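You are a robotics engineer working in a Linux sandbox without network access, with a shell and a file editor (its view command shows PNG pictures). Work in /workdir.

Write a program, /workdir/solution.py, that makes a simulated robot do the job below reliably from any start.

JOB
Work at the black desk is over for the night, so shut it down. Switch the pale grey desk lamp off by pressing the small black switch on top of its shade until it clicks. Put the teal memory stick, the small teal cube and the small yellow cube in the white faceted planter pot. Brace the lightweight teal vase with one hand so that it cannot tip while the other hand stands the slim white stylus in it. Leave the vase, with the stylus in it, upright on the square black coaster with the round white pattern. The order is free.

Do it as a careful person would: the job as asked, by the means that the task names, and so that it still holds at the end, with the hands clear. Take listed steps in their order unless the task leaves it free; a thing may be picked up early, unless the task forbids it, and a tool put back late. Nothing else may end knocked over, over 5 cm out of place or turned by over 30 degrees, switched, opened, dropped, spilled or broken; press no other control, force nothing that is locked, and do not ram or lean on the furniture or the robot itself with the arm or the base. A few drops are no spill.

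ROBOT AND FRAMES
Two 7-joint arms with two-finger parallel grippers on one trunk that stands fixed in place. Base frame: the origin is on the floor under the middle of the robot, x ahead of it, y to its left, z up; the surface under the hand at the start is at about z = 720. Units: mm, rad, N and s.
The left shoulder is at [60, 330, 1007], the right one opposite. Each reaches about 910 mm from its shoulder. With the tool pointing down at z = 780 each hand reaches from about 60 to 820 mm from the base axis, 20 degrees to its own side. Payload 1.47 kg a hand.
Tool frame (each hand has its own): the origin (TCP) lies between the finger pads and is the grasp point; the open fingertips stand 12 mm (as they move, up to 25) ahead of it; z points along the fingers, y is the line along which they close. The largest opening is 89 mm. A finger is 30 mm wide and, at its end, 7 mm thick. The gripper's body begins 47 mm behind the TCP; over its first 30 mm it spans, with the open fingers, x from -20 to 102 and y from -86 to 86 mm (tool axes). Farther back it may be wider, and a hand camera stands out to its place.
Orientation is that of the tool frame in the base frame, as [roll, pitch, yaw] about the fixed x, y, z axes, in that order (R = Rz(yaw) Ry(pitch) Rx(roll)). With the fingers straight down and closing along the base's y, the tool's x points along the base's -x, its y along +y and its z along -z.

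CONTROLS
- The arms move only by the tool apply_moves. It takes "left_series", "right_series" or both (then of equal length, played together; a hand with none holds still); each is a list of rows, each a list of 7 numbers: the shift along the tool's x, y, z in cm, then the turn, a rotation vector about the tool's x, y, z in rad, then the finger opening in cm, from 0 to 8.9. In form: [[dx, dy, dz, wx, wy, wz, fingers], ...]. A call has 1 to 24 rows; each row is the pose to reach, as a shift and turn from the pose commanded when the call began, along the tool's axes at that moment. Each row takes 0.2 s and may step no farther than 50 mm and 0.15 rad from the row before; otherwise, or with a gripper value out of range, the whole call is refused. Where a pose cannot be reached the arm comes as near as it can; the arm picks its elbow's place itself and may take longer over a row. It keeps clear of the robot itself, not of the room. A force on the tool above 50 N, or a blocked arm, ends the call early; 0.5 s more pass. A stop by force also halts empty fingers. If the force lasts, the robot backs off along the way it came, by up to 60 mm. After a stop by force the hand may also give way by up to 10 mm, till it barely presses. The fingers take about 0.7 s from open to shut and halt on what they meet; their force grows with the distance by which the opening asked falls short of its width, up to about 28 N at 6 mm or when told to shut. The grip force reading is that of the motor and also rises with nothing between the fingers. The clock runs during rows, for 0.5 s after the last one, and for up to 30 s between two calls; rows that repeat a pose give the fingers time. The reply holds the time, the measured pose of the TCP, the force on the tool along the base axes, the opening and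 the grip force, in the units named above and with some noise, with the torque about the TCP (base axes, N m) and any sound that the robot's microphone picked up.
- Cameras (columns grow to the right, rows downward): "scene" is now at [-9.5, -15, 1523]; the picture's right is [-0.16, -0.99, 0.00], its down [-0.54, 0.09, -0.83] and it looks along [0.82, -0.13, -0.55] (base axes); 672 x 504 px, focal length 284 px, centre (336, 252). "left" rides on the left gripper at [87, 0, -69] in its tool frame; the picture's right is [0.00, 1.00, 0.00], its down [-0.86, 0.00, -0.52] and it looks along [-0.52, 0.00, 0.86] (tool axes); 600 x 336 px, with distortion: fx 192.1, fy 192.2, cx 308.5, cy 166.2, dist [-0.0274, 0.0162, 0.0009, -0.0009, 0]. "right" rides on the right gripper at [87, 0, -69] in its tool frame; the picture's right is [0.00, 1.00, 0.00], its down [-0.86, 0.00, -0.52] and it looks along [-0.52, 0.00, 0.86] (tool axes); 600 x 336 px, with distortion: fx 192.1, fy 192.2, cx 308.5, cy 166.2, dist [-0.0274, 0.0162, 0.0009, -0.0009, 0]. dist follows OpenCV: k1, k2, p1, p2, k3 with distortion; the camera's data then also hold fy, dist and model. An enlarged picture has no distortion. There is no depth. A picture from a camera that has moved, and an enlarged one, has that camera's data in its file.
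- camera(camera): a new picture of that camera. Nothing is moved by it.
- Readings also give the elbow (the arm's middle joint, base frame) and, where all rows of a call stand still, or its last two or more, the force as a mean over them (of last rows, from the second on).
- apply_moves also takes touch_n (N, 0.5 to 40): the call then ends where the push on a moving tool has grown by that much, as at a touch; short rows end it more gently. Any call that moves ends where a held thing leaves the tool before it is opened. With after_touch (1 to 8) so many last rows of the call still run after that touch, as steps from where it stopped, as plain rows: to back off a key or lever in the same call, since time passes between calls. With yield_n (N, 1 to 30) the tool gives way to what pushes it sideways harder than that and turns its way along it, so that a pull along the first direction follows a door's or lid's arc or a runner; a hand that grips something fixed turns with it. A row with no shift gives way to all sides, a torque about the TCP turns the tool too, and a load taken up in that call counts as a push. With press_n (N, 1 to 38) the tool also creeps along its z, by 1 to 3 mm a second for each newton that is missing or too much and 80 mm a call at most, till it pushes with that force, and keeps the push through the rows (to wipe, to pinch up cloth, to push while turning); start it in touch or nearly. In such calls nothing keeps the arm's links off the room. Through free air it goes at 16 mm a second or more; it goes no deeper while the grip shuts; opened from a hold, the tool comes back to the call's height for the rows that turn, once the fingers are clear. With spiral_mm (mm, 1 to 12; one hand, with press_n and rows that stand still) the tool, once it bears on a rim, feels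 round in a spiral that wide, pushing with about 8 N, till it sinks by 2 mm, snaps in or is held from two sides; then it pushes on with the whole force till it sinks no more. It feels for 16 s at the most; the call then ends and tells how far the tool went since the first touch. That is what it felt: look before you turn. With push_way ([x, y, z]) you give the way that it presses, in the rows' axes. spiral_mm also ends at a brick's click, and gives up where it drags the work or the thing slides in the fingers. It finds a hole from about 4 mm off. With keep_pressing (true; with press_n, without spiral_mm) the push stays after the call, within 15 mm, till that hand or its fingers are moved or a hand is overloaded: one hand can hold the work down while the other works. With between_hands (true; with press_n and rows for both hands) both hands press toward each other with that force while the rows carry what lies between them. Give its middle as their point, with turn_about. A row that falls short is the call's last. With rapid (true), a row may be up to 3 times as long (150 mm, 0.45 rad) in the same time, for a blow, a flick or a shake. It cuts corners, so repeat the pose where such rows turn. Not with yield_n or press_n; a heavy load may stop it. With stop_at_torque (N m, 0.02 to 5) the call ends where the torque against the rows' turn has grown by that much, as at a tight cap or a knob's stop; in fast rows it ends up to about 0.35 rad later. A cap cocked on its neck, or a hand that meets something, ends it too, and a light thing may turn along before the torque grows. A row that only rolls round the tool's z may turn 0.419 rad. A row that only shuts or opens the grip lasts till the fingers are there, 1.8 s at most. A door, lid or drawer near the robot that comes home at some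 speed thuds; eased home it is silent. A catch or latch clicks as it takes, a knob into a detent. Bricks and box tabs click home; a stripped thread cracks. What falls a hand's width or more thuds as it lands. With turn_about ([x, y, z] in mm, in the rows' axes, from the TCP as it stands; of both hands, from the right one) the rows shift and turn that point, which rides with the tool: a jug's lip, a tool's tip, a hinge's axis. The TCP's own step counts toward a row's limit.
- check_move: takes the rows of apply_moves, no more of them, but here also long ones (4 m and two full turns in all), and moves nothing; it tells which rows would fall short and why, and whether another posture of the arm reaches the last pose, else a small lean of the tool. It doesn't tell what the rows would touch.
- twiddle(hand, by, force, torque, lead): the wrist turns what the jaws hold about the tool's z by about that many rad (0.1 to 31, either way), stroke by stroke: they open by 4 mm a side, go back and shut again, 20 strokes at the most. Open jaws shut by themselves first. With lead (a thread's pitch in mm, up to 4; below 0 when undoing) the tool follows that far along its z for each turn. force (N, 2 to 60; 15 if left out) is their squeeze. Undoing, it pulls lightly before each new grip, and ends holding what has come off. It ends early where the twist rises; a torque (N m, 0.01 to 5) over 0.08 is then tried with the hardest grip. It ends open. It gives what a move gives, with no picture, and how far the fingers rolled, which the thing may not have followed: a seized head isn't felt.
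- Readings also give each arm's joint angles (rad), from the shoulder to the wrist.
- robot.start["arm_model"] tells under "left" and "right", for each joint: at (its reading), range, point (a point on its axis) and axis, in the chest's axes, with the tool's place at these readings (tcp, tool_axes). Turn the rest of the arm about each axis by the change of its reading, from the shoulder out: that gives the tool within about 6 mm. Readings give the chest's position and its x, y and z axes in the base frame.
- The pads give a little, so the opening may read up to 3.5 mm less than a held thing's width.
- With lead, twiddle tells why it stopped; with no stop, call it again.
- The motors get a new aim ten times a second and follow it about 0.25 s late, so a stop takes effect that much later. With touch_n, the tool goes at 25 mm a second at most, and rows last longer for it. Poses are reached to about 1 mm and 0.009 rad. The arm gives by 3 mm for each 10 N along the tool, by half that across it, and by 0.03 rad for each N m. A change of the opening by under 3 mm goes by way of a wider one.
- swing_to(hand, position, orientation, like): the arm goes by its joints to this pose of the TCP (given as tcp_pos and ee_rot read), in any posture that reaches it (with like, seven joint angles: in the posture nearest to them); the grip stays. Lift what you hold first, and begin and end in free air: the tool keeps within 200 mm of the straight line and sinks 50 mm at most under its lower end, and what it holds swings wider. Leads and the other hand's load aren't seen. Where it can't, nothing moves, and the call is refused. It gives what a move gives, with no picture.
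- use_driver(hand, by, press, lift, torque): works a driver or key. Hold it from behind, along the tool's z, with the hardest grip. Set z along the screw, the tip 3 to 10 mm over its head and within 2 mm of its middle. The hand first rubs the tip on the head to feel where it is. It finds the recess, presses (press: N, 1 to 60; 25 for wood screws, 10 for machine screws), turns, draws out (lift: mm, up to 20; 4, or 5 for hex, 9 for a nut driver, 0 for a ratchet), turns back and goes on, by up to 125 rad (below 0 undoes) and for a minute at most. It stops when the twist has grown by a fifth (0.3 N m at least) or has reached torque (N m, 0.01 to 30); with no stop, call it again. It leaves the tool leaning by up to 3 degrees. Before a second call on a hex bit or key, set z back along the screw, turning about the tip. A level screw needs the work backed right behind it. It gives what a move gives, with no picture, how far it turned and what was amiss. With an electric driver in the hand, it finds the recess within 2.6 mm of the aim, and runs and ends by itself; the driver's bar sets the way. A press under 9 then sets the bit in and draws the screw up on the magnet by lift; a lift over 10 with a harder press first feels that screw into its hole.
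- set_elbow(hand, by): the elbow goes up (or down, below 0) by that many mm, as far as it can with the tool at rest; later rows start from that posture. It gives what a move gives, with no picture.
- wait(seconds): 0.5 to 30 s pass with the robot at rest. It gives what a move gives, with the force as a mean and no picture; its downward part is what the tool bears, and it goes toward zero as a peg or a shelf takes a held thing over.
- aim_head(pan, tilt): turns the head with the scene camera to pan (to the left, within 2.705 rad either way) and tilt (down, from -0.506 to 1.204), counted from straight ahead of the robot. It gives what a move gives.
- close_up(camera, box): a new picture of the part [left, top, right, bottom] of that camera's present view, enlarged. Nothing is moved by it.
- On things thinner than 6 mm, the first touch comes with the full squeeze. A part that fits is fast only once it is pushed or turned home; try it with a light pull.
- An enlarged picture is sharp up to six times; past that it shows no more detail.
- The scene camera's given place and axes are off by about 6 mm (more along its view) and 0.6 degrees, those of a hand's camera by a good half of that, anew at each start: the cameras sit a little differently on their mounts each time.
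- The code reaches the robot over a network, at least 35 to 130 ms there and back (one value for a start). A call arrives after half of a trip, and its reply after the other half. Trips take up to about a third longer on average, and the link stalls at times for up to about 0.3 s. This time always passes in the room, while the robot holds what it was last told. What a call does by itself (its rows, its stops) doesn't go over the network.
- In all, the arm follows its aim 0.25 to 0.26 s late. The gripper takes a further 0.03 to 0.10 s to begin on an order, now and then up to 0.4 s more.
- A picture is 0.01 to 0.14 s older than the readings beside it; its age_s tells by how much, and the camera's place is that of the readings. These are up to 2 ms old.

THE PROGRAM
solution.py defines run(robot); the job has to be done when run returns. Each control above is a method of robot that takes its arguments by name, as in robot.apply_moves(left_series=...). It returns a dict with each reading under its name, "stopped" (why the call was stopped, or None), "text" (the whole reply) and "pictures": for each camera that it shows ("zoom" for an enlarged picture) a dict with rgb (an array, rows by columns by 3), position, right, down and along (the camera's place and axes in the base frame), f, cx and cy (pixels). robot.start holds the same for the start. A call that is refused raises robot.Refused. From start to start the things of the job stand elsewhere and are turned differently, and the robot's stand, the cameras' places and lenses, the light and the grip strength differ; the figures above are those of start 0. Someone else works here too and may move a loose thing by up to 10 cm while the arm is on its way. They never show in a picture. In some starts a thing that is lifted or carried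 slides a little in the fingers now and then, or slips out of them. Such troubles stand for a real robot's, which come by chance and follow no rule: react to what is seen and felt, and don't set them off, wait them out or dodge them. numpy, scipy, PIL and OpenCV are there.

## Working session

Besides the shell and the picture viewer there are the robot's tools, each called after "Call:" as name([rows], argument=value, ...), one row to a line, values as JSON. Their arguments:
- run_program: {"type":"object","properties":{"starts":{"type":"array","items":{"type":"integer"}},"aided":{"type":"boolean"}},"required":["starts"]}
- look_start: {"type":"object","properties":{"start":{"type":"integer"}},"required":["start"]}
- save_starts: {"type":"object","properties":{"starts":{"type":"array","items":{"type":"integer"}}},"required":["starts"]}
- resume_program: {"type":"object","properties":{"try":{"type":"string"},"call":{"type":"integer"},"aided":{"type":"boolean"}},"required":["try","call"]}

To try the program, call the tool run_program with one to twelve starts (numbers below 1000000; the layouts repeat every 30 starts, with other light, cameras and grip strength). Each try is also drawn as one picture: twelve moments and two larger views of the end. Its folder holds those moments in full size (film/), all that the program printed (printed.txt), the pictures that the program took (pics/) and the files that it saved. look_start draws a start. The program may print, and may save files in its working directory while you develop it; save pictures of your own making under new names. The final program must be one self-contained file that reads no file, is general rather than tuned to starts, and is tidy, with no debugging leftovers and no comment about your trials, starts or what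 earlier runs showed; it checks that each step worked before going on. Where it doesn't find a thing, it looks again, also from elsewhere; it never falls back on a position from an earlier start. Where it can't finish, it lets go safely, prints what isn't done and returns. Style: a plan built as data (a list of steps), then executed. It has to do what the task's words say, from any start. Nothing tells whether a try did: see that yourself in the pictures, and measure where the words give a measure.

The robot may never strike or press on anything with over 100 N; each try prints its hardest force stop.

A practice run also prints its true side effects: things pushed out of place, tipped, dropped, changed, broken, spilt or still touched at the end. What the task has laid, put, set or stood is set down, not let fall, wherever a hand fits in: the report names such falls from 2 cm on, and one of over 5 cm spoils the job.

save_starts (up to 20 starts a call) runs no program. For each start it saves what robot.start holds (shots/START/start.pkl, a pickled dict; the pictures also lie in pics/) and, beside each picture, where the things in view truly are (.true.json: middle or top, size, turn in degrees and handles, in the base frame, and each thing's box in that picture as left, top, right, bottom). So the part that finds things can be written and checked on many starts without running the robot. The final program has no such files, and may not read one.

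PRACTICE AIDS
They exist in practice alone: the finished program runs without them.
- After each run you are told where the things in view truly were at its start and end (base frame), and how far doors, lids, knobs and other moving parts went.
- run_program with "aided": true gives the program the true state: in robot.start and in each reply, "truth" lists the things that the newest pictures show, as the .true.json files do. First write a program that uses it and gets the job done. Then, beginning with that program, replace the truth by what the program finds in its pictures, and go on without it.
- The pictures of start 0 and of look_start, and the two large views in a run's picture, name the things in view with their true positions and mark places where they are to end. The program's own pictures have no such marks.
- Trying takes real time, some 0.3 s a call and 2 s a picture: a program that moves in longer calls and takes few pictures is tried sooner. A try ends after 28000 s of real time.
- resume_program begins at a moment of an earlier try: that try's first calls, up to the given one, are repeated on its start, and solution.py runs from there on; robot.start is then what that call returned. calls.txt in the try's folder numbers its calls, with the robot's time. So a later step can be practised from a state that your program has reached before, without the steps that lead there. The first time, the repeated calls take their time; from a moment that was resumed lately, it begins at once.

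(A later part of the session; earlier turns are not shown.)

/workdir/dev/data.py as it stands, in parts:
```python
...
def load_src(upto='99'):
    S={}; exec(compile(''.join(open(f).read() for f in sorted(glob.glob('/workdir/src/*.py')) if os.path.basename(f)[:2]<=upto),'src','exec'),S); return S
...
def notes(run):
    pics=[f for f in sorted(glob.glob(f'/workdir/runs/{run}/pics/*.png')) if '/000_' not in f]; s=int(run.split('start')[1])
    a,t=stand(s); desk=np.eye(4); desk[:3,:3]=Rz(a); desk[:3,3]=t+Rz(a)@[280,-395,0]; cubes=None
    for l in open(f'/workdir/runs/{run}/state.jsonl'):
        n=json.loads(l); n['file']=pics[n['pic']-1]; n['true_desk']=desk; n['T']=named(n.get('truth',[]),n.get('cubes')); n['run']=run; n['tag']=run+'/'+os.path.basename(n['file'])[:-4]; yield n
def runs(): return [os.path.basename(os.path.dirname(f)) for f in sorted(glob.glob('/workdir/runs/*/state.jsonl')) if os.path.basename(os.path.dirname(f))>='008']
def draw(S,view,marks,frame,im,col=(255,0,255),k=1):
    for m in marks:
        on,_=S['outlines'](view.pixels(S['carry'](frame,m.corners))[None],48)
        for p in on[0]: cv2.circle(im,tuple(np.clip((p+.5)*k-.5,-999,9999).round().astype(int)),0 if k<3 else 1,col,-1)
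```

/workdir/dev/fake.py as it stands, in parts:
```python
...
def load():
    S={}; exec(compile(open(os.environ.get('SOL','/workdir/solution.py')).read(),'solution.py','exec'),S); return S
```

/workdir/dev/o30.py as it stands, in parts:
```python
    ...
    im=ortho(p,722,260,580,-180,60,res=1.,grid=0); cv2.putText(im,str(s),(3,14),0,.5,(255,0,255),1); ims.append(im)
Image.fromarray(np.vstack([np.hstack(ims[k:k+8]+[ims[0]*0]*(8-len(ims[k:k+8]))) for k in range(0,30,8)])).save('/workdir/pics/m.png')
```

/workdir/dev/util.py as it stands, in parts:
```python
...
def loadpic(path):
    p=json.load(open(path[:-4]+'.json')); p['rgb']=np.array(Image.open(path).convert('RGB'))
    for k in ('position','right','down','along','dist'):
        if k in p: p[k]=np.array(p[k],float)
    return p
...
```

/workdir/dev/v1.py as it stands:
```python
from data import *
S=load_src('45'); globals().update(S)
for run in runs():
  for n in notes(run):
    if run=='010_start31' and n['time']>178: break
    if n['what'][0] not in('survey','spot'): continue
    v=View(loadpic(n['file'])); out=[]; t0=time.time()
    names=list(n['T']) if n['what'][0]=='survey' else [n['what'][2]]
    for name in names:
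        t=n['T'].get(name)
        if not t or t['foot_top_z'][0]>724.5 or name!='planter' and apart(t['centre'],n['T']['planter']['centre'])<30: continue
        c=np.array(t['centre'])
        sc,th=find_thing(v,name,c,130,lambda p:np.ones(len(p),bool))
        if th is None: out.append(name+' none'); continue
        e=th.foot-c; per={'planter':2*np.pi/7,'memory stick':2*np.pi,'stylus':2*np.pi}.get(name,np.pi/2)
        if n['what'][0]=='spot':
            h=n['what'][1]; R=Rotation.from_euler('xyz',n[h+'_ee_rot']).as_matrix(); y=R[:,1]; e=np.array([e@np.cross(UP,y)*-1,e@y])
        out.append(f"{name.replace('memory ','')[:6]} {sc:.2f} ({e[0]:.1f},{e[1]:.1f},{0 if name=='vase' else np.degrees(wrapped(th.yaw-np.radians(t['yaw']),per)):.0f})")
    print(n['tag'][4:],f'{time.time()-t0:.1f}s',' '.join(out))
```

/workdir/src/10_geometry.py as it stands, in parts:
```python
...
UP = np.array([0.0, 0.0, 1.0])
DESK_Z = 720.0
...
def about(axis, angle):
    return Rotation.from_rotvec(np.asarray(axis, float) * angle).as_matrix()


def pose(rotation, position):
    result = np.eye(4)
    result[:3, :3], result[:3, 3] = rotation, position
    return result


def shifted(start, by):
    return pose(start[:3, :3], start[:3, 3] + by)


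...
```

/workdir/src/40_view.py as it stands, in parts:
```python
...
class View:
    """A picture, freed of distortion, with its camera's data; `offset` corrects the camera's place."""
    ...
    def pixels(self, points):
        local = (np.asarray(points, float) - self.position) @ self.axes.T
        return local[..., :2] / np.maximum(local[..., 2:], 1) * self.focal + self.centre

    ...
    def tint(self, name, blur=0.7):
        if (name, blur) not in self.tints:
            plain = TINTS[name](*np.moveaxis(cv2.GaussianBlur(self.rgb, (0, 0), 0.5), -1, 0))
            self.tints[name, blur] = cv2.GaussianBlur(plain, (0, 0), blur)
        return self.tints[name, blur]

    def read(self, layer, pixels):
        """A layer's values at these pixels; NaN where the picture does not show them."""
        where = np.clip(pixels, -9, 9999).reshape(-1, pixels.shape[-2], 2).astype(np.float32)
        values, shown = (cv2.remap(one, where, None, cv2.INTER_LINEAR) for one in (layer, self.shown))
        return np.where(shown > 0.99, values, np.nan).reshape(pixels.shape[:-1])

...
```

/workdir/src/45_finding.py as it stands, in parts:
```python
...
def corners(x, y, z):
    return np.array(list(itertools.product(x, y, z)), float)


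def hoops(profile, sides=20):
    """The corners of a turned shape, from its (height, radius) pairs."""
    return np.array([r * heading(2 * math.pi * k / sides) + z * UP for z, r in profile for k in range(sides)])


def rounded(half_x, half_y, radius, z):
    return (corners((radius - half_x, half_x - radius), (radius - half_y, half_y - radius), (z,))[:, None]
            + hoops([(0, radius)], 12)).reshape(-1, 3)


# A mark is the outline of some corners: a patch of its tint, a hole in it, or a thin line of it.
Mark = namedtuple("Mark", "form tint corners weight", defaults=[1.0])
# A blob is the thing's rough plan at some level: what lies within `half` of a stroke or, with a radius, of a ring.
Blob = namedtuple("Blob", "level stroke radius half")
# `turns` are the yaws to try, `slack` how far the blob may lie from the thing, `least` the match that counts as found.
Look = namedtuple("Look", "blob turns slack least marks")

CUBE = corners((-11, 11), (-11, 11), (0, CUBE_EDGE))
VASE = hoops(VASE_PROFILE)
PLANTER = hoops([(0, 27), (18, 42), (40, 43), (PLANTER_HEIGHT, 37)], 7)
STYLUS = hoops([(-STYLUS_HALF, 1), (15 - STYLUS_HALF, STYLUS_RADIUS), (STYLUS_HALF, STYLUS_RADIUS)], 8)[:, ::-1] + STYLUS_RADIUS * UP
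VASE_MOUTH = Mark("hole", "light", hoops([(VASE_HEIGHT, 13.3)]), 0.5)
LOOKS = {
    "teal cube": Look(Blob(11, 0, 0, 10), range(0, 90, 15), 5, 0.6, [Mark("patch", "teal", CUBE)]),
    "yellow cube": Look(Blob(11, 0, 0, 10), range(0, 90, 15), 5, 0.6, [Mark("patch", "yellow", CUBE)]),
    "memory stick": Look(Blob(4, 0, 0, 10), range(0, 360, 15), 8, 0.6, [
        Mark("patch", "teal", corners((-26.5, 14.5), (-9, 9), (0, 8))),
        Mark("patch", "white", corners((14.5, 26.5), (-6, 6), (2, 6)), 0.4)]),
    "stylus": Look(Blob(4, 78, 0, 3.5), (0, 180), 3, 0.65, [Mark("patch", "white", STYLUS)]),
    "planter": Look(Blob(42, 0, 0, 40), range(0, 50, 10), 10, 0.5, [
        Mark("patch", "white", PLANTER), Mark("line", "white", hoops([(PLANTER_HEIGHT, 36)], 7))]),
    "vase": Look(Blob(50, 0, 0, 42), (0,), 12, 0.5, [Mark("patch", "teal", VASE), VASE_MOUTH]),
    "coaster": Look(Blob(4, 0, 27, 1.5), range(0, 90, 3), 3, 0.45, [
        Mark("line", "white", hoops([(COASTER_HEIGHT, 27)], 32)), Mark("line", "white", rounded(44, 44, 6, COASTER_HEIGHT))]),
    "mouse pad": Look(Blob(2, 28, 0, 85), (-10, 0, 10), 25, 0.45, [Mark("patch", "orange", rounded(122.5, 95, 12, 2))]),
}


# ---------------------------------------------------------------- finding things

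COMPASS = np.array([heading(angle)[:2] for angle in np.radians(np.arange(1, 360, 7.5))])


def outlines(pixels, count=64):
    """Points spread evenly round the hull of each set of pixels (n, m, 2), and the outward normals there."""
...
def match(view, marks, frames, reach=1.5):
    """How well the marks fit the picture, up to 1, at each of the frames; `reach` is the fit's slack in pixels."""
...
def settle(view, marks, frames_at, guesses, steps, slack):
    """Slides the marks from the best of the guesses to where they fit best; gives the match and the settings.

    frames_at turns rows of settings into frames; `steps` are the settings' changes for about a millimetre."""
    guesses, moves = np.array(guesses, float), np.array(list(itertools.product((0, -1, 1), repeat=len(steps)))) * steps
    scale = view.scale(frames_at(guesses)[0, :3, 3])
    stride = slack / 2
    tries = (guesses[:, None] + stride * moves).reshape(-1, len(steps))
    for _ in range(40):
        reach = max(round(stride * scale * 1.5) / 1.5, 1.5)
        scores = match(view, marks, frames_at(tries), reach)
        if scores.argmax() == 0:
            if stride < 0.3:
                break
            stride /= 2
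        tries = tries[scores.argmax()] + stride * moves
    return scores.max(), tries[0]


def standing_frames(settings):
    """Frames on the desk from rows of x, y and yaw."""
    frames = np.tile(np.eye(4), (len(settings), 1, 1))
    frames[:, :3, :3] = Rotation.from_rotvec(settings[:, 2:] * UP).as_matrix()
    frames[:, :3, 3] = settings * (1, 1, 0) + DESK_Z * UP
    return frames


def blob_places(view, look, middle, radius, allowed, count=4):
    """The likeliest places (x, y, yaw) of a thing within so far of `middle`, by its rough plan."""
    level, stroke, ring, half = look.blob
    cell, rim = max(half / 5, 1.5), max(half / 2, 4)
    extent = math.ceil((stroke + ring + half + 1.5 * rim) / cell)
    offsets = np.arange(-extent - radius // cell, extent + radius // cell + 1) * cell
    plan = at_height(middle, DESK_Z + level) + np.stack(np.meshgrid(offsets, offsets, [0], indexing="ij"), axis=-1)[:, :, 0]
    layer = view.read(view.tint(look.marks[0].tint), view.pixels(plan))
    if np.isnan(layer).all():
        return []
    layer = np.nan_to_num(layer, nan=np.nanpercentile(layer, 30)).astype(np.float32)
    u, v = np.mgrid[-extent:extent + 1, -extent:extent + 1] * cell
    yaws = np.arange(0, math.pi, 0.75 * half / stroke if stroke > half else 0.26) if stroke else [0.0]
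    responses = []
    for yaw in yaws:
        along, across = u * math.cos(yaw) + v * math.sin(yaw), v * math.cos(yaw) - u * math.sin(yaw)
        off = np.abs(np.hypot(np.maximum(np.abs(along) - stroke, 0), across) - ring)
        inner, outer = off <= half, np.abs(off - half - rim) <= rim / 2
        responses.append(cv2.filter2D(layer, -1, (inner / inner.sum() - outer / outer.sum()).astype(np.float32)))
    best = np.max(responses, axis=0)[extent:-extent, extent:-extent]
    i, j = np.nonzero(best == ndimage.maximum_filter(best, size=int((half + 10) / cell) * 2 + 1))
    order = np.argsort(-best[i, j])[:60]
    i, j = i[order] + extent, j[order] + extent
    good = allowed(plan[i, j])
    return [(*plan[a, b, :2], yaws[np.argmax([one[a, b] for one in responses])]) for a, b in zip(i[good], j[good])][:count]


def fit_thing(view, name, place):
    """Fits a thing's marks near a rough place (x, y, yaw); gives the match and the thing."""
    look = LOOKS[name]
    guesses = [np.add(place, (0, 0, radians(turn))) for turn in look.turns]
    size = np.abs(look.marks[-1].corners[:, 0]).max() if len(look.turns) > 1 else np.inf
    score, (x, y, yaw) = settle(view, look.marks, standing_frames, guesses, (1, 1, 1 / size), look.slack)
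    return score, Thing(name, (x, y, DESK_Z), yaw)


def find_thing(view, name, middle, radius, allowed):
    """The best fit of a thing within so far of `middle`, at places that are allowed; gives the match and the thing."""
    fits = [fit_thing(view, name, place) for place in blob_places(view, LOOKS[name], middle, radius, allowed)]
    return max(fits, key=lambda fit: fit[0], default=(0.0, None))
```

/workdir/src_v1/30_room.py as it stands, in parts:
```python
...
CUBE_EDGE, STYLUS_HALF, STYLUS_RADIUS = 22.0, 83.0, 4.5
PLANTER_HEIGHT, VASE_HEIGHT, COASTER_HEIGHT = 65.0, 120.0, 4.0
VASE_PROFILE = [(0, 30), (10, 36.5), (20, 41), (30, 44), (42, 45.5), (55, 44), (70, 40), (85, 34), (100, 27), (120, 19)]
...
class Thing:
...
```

```bash
cd /workdir && cat > dev/v2.py <<'E'
from data import *
S=load_src('45'); globals().update(S)
D={'planter':[],'vase':[],'coaster':[],'memory stick':[],'stylus':[]}
for run in runs():
  for n in notes(run):
    if run=='010_start31' and n['time']>85: break
    if n['what'][0] not in('survey','spot'): continue
    v=View(loadpic(n['file']))
    for name in (list(n['T']) if n['what'][0]=='survey' else [n['what'][2]]):
        t=n['T'][name]
        if name in D and t['foot_top_z'][0]<=720.5 and n['T']['stylus']['centre'][2]<730+(name=='planter')*999: D[name].append((v,t,n))
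def tune(name,make,p0,steps):
    Q=[]
    for v,t,n in D[name]:
        best=max((settle(v,make(p0),standing_frames,[(t['centre'][0]+dx,t['centre'][1]+dy,np.radians(t['yaw'])) for dx in(-12,-6,0,6,12) for dy in(-12,-6,0,6,12)],(1,1,.002 if name!='vase' else 0),4) for _ in [0]),key=lambda r:r[0]); Q.append(best[1])
    p=np.array(p0,float)
    def sc(p): return np.mean([match(v,make(p),standing_frames(q[None]))[0] for (v,t,n),q in zip(D[name],Q)])
    print(name,len(Q),'before',round(sc(p),3))
    for rnd in range(4):
        cur=sc(p)
        for k in list(range(len(p)))*2:
            for s in (2,-2,1,-1,.5,-.5):
                x=p.copy(); x[k]+=s*steps[k]; f=sc(x)
                if f>cur+1e-4: p,cur=x,f
        Q=[settle(v,make(p),standing_frames,[q],(1,1,0),1)[1] for (v,t,n),q in zip(D[name],Q)]
    print('  ',p.round(1),round(sc(p),3),[round(float(match(v,make(p),standing_frames(q[None]))[0]),2) for (v,t,n),q in zip(D[name],Q)])
R=lambda P,a:P@about(UP,np.radians(a)).T
tune('planter',lambda p:[Mark('patch','white',R(hoops([(0,p[0]),(p[1],p[2]),(p[3],p[4]),(65,p[5])],7),p[7])),Mark('line','white',R(hoops([(65,p[6])],7),p[7]))],[27,18,42,40,43,37,36,13],[1,2,.6,2,.6,.6,.5,1])
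zs=[0,10,20,30,42,55,70,85,100,112,120]
tune('vase',lambda p:[Mark('patch','teal',hoops(list(zip(zs,p[:11])))),Mark('hole','light',hoops([(120,p[11])]),.5)],[30,36.5,41,44,45.5,44,40,34,27,22,19,13.3],[.7]*11+[.3])
tune('coaster',lambda p:[Mark('line','white',hoops([(4,p[0])],32)),Mark('line','white',rounded(p[1],p[1],p[2],4))],[27,44,6],[.3,.3,1])
tune('memory stick',lambda p:[Mark('patch','teal',corners((-26.5,p[0]),(-p[1],p[1]),(p[4],p[5]))),Mark('patch','white',corners((p[0],p[2]),(-p[3],p[3]),(2,6)),.4)],[14.5,9,26.5,6,0,8],[.5,.3,.5,.3,.5,.5])
E
export OMP_NUM_THREADS=1; time python3 -W ignore dev/v2.py
```

```text
planter 20 before 0.653
   [28.5 33.  44.1 38.  43.3 38.8 36.8 13.5] 0.803 [0.91, 0.96, 0.95, 0.88, 0.92, 0.93, 0.91, 0.74, 0.92, 0.24, 0.35, 0.22, 0.93, 0.94, 0.92, 0.87, 0.82, 0.73, 0.96, 0.96]
vase 9 before 0.955
   [30.  35.4 40.3 44.  45.8 44.7 40.7 34.  27.  22.  19.  12.7] 0.963 [0.98, 0.98, 0.98, 0.99, 0.97, 0.98, 0.9, 0.94, 0.96]
coaster 5 before 0.785
   [27.9 42.6  6.5] 0.955 [0.98, 0.96, 0.93, 0.94, 0.96]
memory stick 10 before 0.901
   [14.2  9.4 26.5  5.4  2.8  3.8] 0.95 [0.96, 0.98, 0.93, 0.93, 0.95, 0.96, 0.97, 0.96, 0.95, 0.9]
real	0m52.150s
user	0m49.812s
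sys	0m1.674s
```

```bash
cd /workdir && python3 - <<'E'
import re
p='src/45_finding.py'; s=open(p).read()
a=s.index('# A mark is'); b=s.index('# ---------------------------------------------------------------- finding things')
s=s[:a]+'''# A mark is the outline of some corners: a patch of its tint, a hole in it, or a thin line of it.
Mark = namedtuple("Mark", "form tint corners weight", defaults=[1.0])
# A blob is a thing's rough plan at some level: what lies within `half` of a stroke or, with a radius, of a ring.
Blob = namedtuple("Blob", "level stroke radius half")
# `turns` are the yaws to try, `slack` how far the blob may lie from the thing, and `least` the match that counts
# as found. `guises` holds the marks for each way that the thing may lie.
Look = namedtuple("Look", "blob turns slack least guises")

CUBE = corners((-11, 11), (-11, 11), (0, CUBE_EDGE))
VASE = hoops(VASE_PROFILE)
PLANTER = hoops([(0, 28.5), (33, 44), (PLANTER_HEIGHT, 38.8)], 7)
STYLUS = hoops([(-STYLUS_HALF, 1), (15 - STYLUS_HALF, STYLUS_RADIUS), (STYLUS_HALF, STYLUS_RADIUS)], 8)[:, ::-1]
STICK_GUISES = [[Mark("patch", "teal", corners((-26.5 * end, 14.2 * end), *body)),
                 Mark("patch", "white", corners((14.2 * end, 26.5 * end), *plug), 0.4)]
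                for body, plug in ((((-9.2, 9.2), (2, 5)), ((-5.5, 5.5), (2, 6))), (((-4, 4), (2, 17)), ((-2, 2), (3, 15))))
                for end in (1, -1)]
VASE_MOUTH = Mark("hole", "light", hoops([(VASE_HEIGHT, 12.7)]), 0.5)
LOOKS = {
    "planter": Look(Blob(PLANTER_HEIGHT, 0, 35, 3), range(0, 50, 10), 6, 0.55, [[
        Mark("patch", "white", PLANTER), Mark("line", "white", hoops([(PLANTER_HEIGHT, 36.8)], 7))]]),
    "vase": Look(Blob(50, 0, 0, 42), (0,), 12, 0.5, [[Mark("patch", "teal", VASE), VASE_MOUTH]]),
    "coaster": Look(Blob(COASTER_HEIGHT, 0, 28, 1.5), range(0, 90, 3), 3, 0.45, [[
        Mark("line", "white", hoops([(COASTER_HEIGHT, 27.9)], 32)),
        Mark("line", "white", rounded(42.6, 42.6, 6.5, COASTER_HEIGHT))]]),
    "teal cube": Look(Blob(11, 0, 0, 10), range(0, 90, 15), 5, 0.6, [[Mark("patch", "teal", CUBE)]]),
    "yellow cube": Look(Blob(11, 0, 0, 10), range(0, 90, 15), 5, 0.5, [[Mark("patch", "yellow", CUBE)]]),
    "memory stick": Look(Blob(4, 12, 0, 7), (-10, 0, 10), 8, 0.6, STICK_GUISES),
    "stylus": Look(Blob(4, 78, 0, 3.5), (-1, 0, 1), 4, 0.7,
                   [[Mark("patch", "white", STYLUS * (end, 1, 1) + STYLUS_RADIUS * UP)] for end in (1, -1)]),
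    "mouse pad": Look(Blob(2, 28, 0, 85), (-10, 0, 10), 25, 0.45, [[Mark("patch", "orange", rounded(122.5, 95, 12, 2))]]),
}


'''+s[b:]
s=s.replace("view.tint(look.marks[0].tint)","view.tint(look.guises[0][0].tint)")
a=s.index('def fit_thing'); b=s.index('def find_thing')
s=s[:a]+'''def fit_thing(view, name, place):
    """Fits a thing's marks near a rough place (x, y, yaw); gives the match and the thing."""
    look = LOOKS[name]
    guesses = [np.add(place, (0, 0, radians(turn))) for turn in look.turns]
    steps = (1, 1, (len(look.turns) > 1) / np.abs(look.guises[0][-1].corners[:, 0]).max())
    score, (x, y, yaw) = max((settle(view, marks, standing_frames, guesses, steps, look.slack) for marks in look.guises),
                             key=lambda fit: fit[0])
    return score, Thing(name, (x, y, DESK_Z), yaw)


'''+s[b:]
s=s.replace("yaws = np.arange(0, math.pi, 0.75 * half / stroke if stroke > half else 0.26) if stroke else [0.0]","yaws = np.arange(0, math.pi, min(half / stroke, 0.26)) if stroke else [0.0]")
s=s.replace("""    guesses, moves = np.array(guesses, float), np.array(list(itertools.product((0, -1, 1), repeat=len(steps)))) * steps
""","""    guesses = np.array(guesses, float)
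    moves = np.array(list(itertools.product(*[(0, -step, step) if step else (0,) for step in steps])))
""")
open(p,'w').write(s)
E
sed -i "s/'memory stick':2\*np.pi,'stylus':2\*np.pi/'memory stick':np.pi,'stylus':np.pi/" dev/v1.py; sed -i "s/^    if n\['what'\]\[0\] not in.*/&\n    if len(sys.argv)>1 and n['what'][0]=='spot' and n['what'][2] not in sys.argv: continue/; s/names=list(n\['T'\]) if/names=(sys.argv[1:] or list(n['T'])) if/" dev/v1.py
export OMP_NUM_THREADS=1; python3 -W ignore dev/v1.py planter "memory stick"
```

```text
start0/018_zoom 1.1s plante 0.91 (10.5,-11.6,12) stick 0.97 (11.0,-13.5,2)
start0/028_right 0.2s plante 0.96 (-1.0,-3.4,13)
start0/045_right 0.2s plante 0.95 (-1.3,-3.0,13)
start0/056_right 0.8s stick 0.98 (-0.6,-2.2,-0)
start0/066_right 0.2s plante 0.88 (-0.9,-2.6,14)
start0/001_zoom 1.1s plante 0.92 (11.1,-11.6,13) stick 0.93 (11.0,-13.5,2)
start31/020_zoom 1.0s plante 0.93 (-3.0,3.6,12) stick 0.92 (0.8,3.5,-0)
start31/030_right 0.2s plante 0.91 (1.0,3.7,14)
start31/047_right 0.2s plante 0.74 (1.7,2.9,13)
start31/056_right 0.9s stick 0.93 (2.6,4.1,0)
start31/067_zoom 0.9s plante 0.95 (-3.2,3.6,12) stick 0.84 (1.0,4.5,0)
start31/070_right 0.9s stick 0.90 (1.9,3.6,-2)
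start31/080_zoom 0.9s plante 0.95 (-3.2,3.8,12) stick 0.83 (1.0,4.5,1)
start31/082_right 0.9s stick 0.89 (1.2,3.5,-1)
start31/092_zoom 1.0s plante 0.95 (-3.2,3.8,12) stick 0.84 (0.2,4.8,1)
start47/018_zoom 0.9s plante 0.92 (-1.7,6.9,13) stick 0.96 (0.5,6.2,0)
start47/028_right 0.2s plante 0.20 (-2.8,-0.7,13)
start47/045_right 0.2s plante 0.35 (2.5,-2.3,15)
start47/055_right 1.0s stick 0.97 (-0.7,-2.7,1)
start47/070_right 0.9s stick 0.96 (0.4,-2.3,-0)
start47/078_right 0.3s plante 0.17 (-3.3,0.7,14)
start47/155_zoom 0.2s plante 0.93 (-1.5,6.4,13)
start47/177_zoom 0.2s plante 0.95 (-1.5,6.6,13)
start59/019_zoom 1.0s plante 0.92 (0.6,1.7,13) stick 0.95 (5.2,-0.2,1)
start59/029_right 0.2s plante 0.87 (-0.6,1.4,13)
start59/045_right 0.2s plante 0.83 (0.6,1.4,13)
start59/055_right 0.7s stick 0.90 (1.3,1.7,-1)
start59/064_right 0.2s plante 0.74 (0.1,1.7,13)
start59/137_zoom 0.2s plante 0.96 (0.8,1.5,13)
start59/160_zoom 0.2s plante 0.96 (0.6,2.6,13)
```

```bash
cd /workdir && cat > dev/v3.py <<'E'
"overlay: v3.py name tag..."
from data import *
S=load_src('45'); globals().update(S); name=sys.argv[1]; ims=[]
for run in runs():
  for n in notes(run):
    if not any(a in n['tag'] for a in sys.argv[2:]): continue
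    v=View(loadpic(n['file'])); c=np.array(n['T'][name]['centre']); sc,th=find_thing(v,name,c,130,lambda p:np.ones(len(p),bool))
    k=4; im=cv2.resize(np.clip(v.rgb*1.2,0,255).astype(np.uint8),None,fx=k,fy=k,interpolation=cv2.INTER_CUBIC); draw(S,v,LOOKS[name].guises[0],th.frame,im,k=k)
    u=((v.pixels(c)+.5)*k).astype(int); im=np.pad(im,((300,300),(300,300),(0,0)))[u[1]+50:u[1]+550,u[0]+50:u[0]+550]; cv2.putText(im,f"{n['tag'][4:]} {sc:.2f}",(3,14),0,.5,(255,255,0)); ims.append(im)
ims+=[ims[0]*0]*(-len(ims)%min(3,len(ims)))
Image.fromarray(np.vstack([np.hstack(ims[k:k+3]) for k in range(0,len(ims),3)])).save('/workdir/pics/m.png')
E
python3 -W ignore dev/v3.py planter start47/028 start47/045 start47/078
```

```text
(no output)
```

View /workdir/pics/m.png

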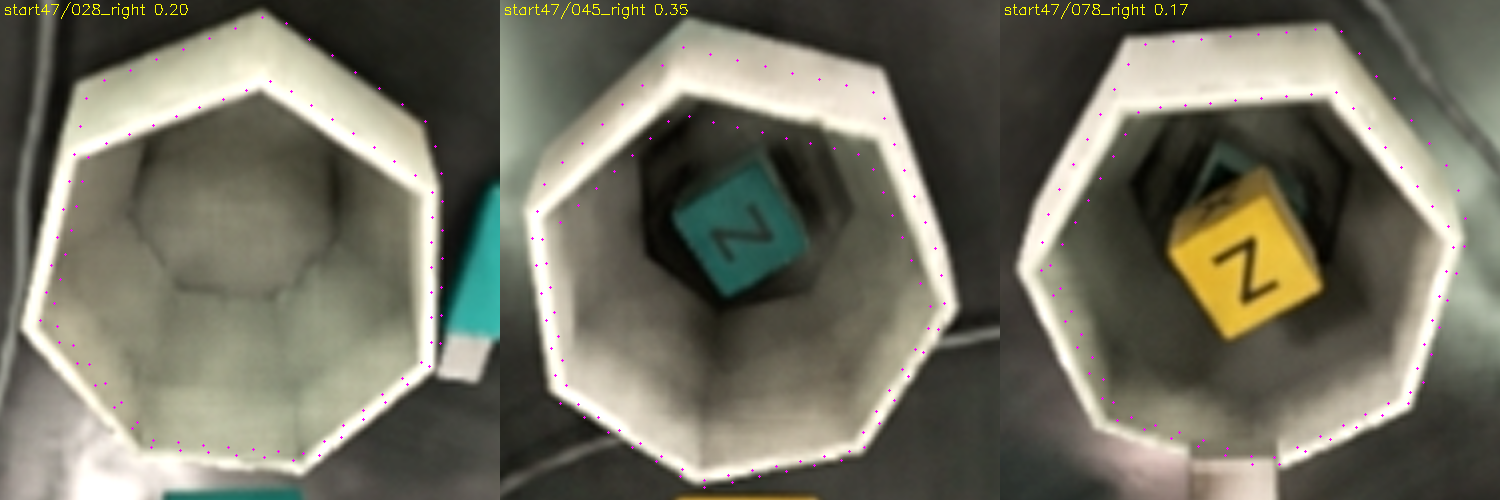

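```bash
cd /workdir && cat > dev/v4.py <<'E'
from data import *
S=load_src('45'); globals().update(S); ims=[]
for s,h in [(0,'right'),(0,'left'),(1,'right'),(1,'left'),(9,'right'),(9,'left'),(14,'right'),(14,'left'),(22,'right'),(29,'right')]:
    v=View(loadpic(f'/workdir/shots/{s}/pics/000_{h}.png')); im=(255*(v.rgb/255)**.5).astype(np.uint8)[170:336,150:470]
    im=cv2.resize(im,None,fx=2.4,fy=2.4,interpolation=cv2.INTER_CUBIC); cv2.putText(im,f'{s} {h}',(3,14),0,.5,(255,255,0)); ims.append(im)
Image.fromarray(np.vstack([np.hstack(ims[k:k+2]) for k in range(0,len(ims),2)])).resize((1300,1690)).save('/workdir/pics/m.png')
E
python3 -W ignore dev/v4.py
```

```text
(no output)
```

View /workdir/pics/m.png

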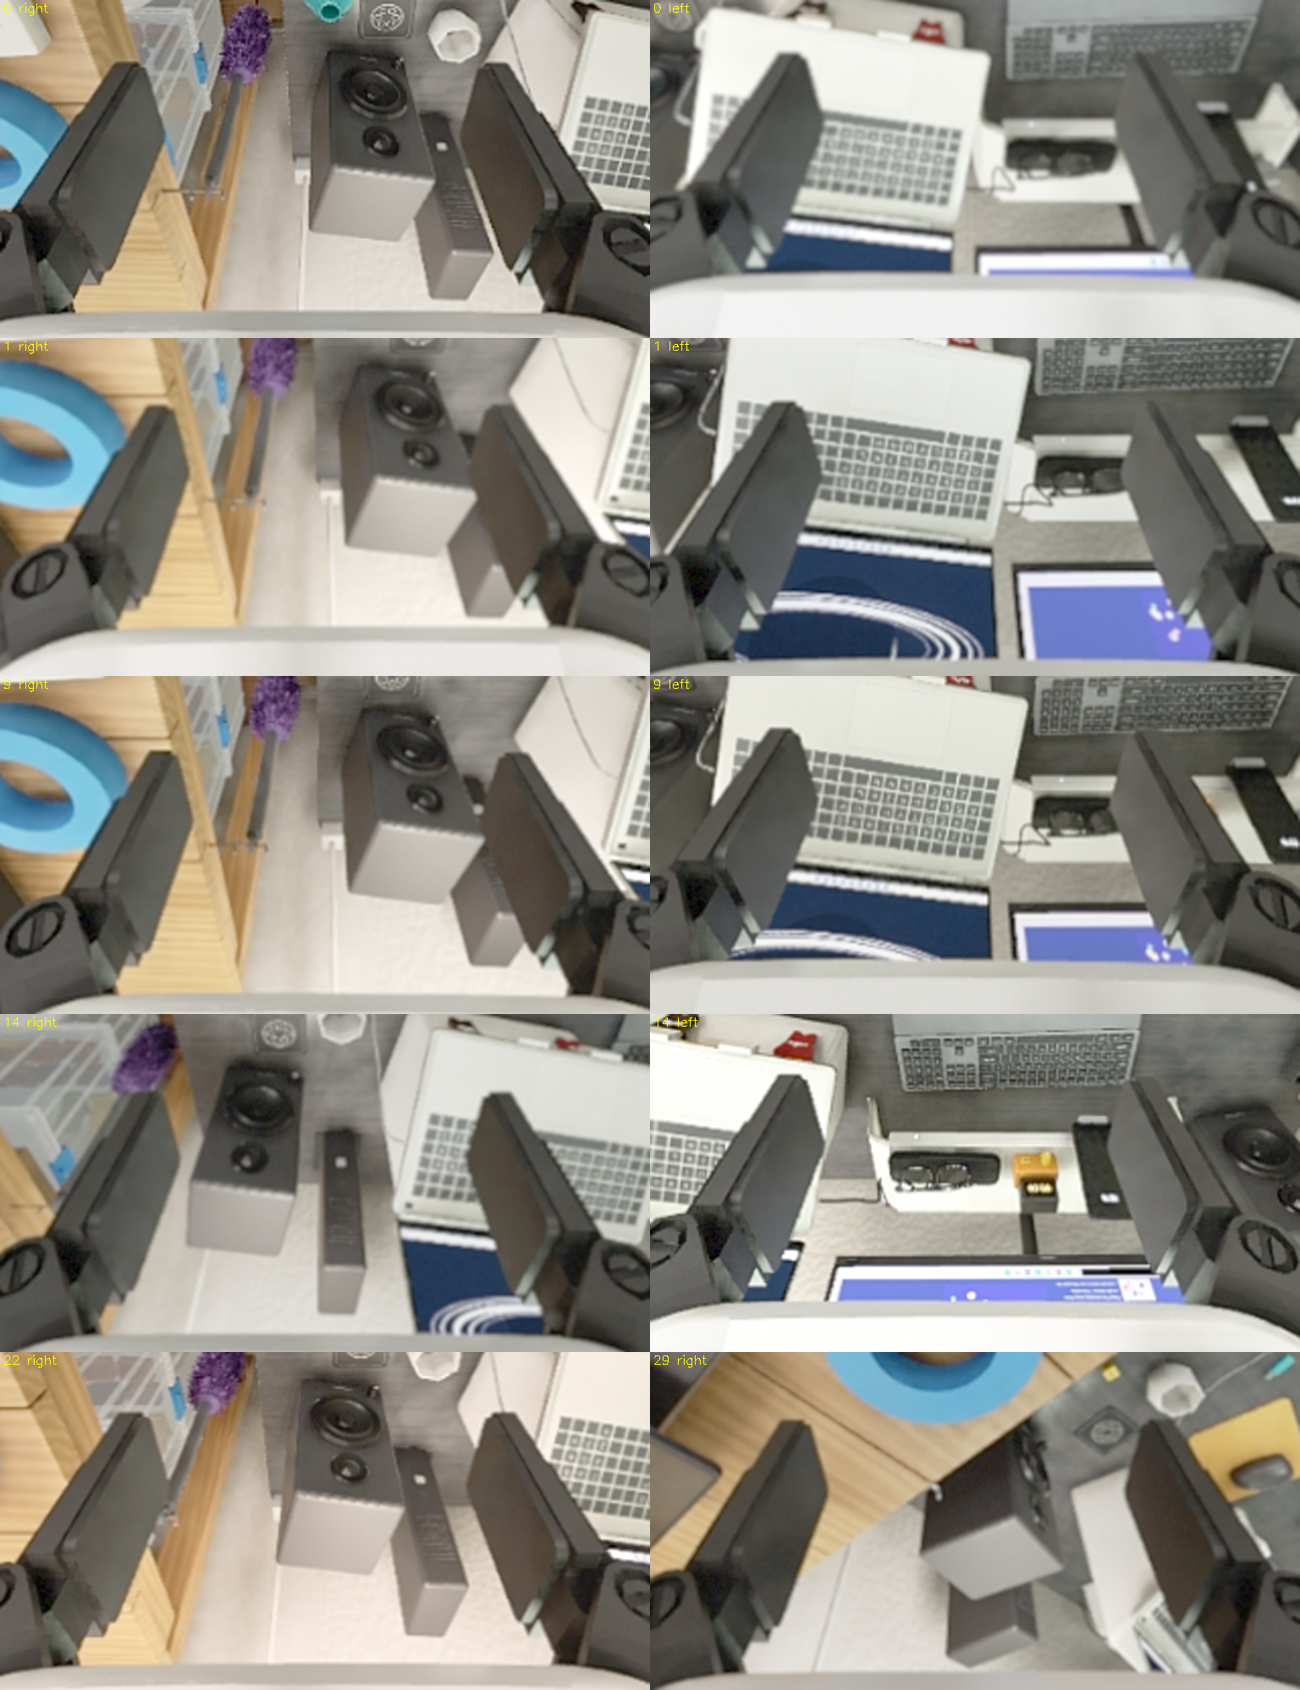

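```bash
cd /workdir && cat > dev/v5.py <<'E'
from data import *
S=load_src('45'); globals().update(S)
def tool_of(r,h): return pose(Rotation.from_euler('xyz',r[h+'_ee_rot']).as_matrix(),r[h+'_tcp_pos'])
D=[]
for s in range(30):
    st=pickle.load(open(f'/workdir/shots/{s}/start.pkl','rb'))
    for h in('right','left'): D.append((f'{s}{h[0]}',View(st['pictures'][h]),tool_of(st,h),st[h+'_opening']))
def make(p):
    P=np.vstack([corners((-p[0],p[0]),(44.5+p[1],),(p[2],p[3])),corners((-p[4],p[4]),(44.5+p[5],),(p[6],)),corners((-p[4],p[4]),(44.5+p[7],),(p[8],))])
    return [Mark('hole','light',P*(1,k,1)) for k in(1,-1)]
def fr(T): return lambda s: np.array([shifted(T,T[:3,:3]@x) for x in s])
def cal(v,T,p,g=None): return settle(v,make(p),fr(T),g or [(0,0,0)],(1,1,1),2 if g else 6)
if __name__=='__main__':
  p=np.array([11,0,12,-25,11,7,12,9,-25.])
  Q=[cal(v,T,p) for _,v,T,_ in D]
  for rnd in range(3):
    O=np.array([q[1] for q in Q]); sc0=np.array([q[0] for q in Q]); print(p.round(1),'score',sc0.mean().round(3),sc0.min().round(2),'mean',O.mean(0).round(2),'std',O.std(0).round(2))
    O=O-O.mean(0)*(1,0,1)
    def sc(p): return np.mean([match(v,make(p),fr(T)(o[None]))[0] for (_,v,T,_),o in zip(D,O)])
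    cur=sc(p)
    for k in list(range(len(p)))*2:
        for s in (2,-2,1,-1,.4,-.4):
            x=p.copy(); x[k]+=s; f=sc(x)
            if f>cur+1e-4: p,cur=x,f
    Q=[cal(v,T,p) for _,v,T,_ in D]
  O=np.array([q[1] for q in Q]); print(p.round(1),O.mean(0).round(2),O.std(0).round(2)); print(' '.join(f"{d[0]}:{q[0]:.2f}{q[1].round(1).tolist()}" for d,q in zip(D,Q)))
  for run in runs():
    for h in('right','left'):
        pic=loadpic(f'/workdir/runs/{run}/pics/000_{h}.png'); v=View(pic); A=np.array([[0,1,0],[-.86,0,-.52],[-.52,0,.86]]); R=Rotation.from_matrix(v.axes.T@A).as_matrix()
        st=pickle.load(open(f"/workdir/shots/{int(run.split('start')[1])%30}/start.pkl",'rb')); R=tool_of(st,h)[:3,:3]
        s,o=cal(v,pose(R,v.position-R@(87,0,-69)),p); print(run,h,round(s,2),o.round(1))
E
export OMP_NUM_THREADS=1; time python3 -W ignore dev/v5.py
```

```text
[ 11.   0.  12. -25.  11.   7.  12.   9. -25.] score 0.5 0.31 mean [ 2.28  0.12 -3.32] std [3.77 2.14 3.43]
[ 15.4   0.    9.  -24.   13.    7.4  11.    8.6 -24. ] score 0.554 0.27 mean [ 1.38  0.02 -3.65] std [3.74 1.93 3.33]
[ 14.4  -0.4   9.2 -24.4  14.    7.8  12.    8.6 -21. ] score 0.528 0.24 mean [ 0.65  0.05 -3.67] std [3.33 1.9  3.58]
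[ 14.4   0.    6.6 -23.8  14.8   7.   14.    8.6 -24.8] [ 0.01  0.17 -2.39] [3.15 2.05 3.17]
0r:0.72[3.6, -2.6, -5.1] 0l:0.48[3.8, -0.8, -0.2] 1r:0.70[-1.9, 2.8, 1.1] 1l:0.48[3.8, 0.2, 0.2] 2r:0.71[-1.3, -1.3, -4.9] 2l:0.51[-1.3, 0.6, 0.0] 3r:0.69[-1.1, -2.8, -3.4] 3l:0.42[1.7, 3.6, -2.1] 4r:0.69[-6.2, -1.5, 2.4] 4l:0.40[-5.6, -0.8, -1.3] 5r:0.73[1.3, 1.7, 1.3] 5l:0.42[3.0, 2.2, -1.3] 6r:0.66[5.2, 0.2, -5.4] 6l:0.41[-3.4, 4.1, -1.9] 7r:0.67[0.2, -1.3, -3.4] 7l:0.35[0.8, 3.8, -6.4] 8r:0.65[3.0, -0.6, -5.1] 8l:0.46[-3.9, 1.1, -3.9] 9r:0.68[-2.2, 3.8, -3.0] 9l:0.45[0.8, 0.0, 0.0] 10r:0.70[-3.9, -1.1, 3.0] 10l:0.44[1.3, -3.8, -5.2] 11r:0.72[-3.9, 3.0, 3.6] 11l:0.51[5.4, 2.4, -1.7] 12r:0.69[-2.1, 0.8, 1.5] 12l:0.41[-1.5, -1.9, -3.6] 13r:0.48[1.9, 1.5, -12.6] 13l:0.39[1.9, -1.5, -5.4] 14r:0.62[-3.0, 0.4, -2.8] 14l:0.35[-3.6, 1.5, -2.8] 15r:0.67[1.7, -0.4, -5.1] 15l:0.37[-3.8, -1.7, 2.6] 16r:0.66[0.9, -0.6, -3.8] 16l:0.41[-3.8, 1.1, 1.3] 17r:0.64[5.1, -1.5, -0.9] 17l:0.40[-2.1, 1.1, -2.6] 18r:0.68[3.2, 0.8, -3.0] 18l:0.57[0.2, 2.2, 0.6] 19r:0.67[-1.1, 0.0, -3.8] 19l:0.41[0.9, 2.2, -7.9] 20r:0.70[-4.3, 0.8, -6.6] 20l:0.38[-0.8, 0.0, 0.4] 21r:0.71[2.1, -1.3, -4.3] 21l:0.37[3.2, 0.0, 2.6] 22r:0.70[3.6, -0.4, -5.4] 22l:0.39[0.8, 0.8, -0.9] 23r:0.66[2.4, -0.6, -2.8] 23l:0.42[-1.7, -6.0, -0.2] 24r:0.66[1.9, -1.1, -1.5] 24l:0.34[-5.6, 2.8, -6.2] 25r:0.68[4.1, 1.9, -7.1] 25l:0.45[5.2, 0.2, -3.0] 26r:0.70[-2.4, -1.3, -1.5] 26l:0.55[-1.5, -2.4, 1.9] 27r:0.68[-2.4, -0.2, -2.4] 27l:0.38[-5.6, 4.7, -5.8] 28r:0.70[4.7, -1.7, -5.8] 28l:0.58[3.0, 0.0, -2.6] 29r:0.69[2.1, 0.6, -4.5] 29l:0.62[-2.1, -3.4, 3.0]
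008_start0 right 0.72 [ 3.4 -2.8 -4.9]
008_start0 left 0.48 [ 3.9 -0.6 -0.2]
009_start0 right 0.72 [ 3.4 -2.8 -4.9]
009_start0 left 0.48 [ 3.9 -0.6 -0.2]
010_start31 right 0.7 [ 0.6  3.2 -3.4]
010_start31 left 0.55 [-0.9 -2.4 -5.1]
010_start47 right 0.64 [ 4.7 -2.1 -5.6]
010_start47 left 0.4 [-8.1  7.3  0.6]
010_start59 right 0.69 [ 2.4  0.9 -6. ]
010_start59 left 0.61 [ 3.  -3.2 -2.4]
real	0m39.663s
user	0m38.904s
sys	0m1.440s
```

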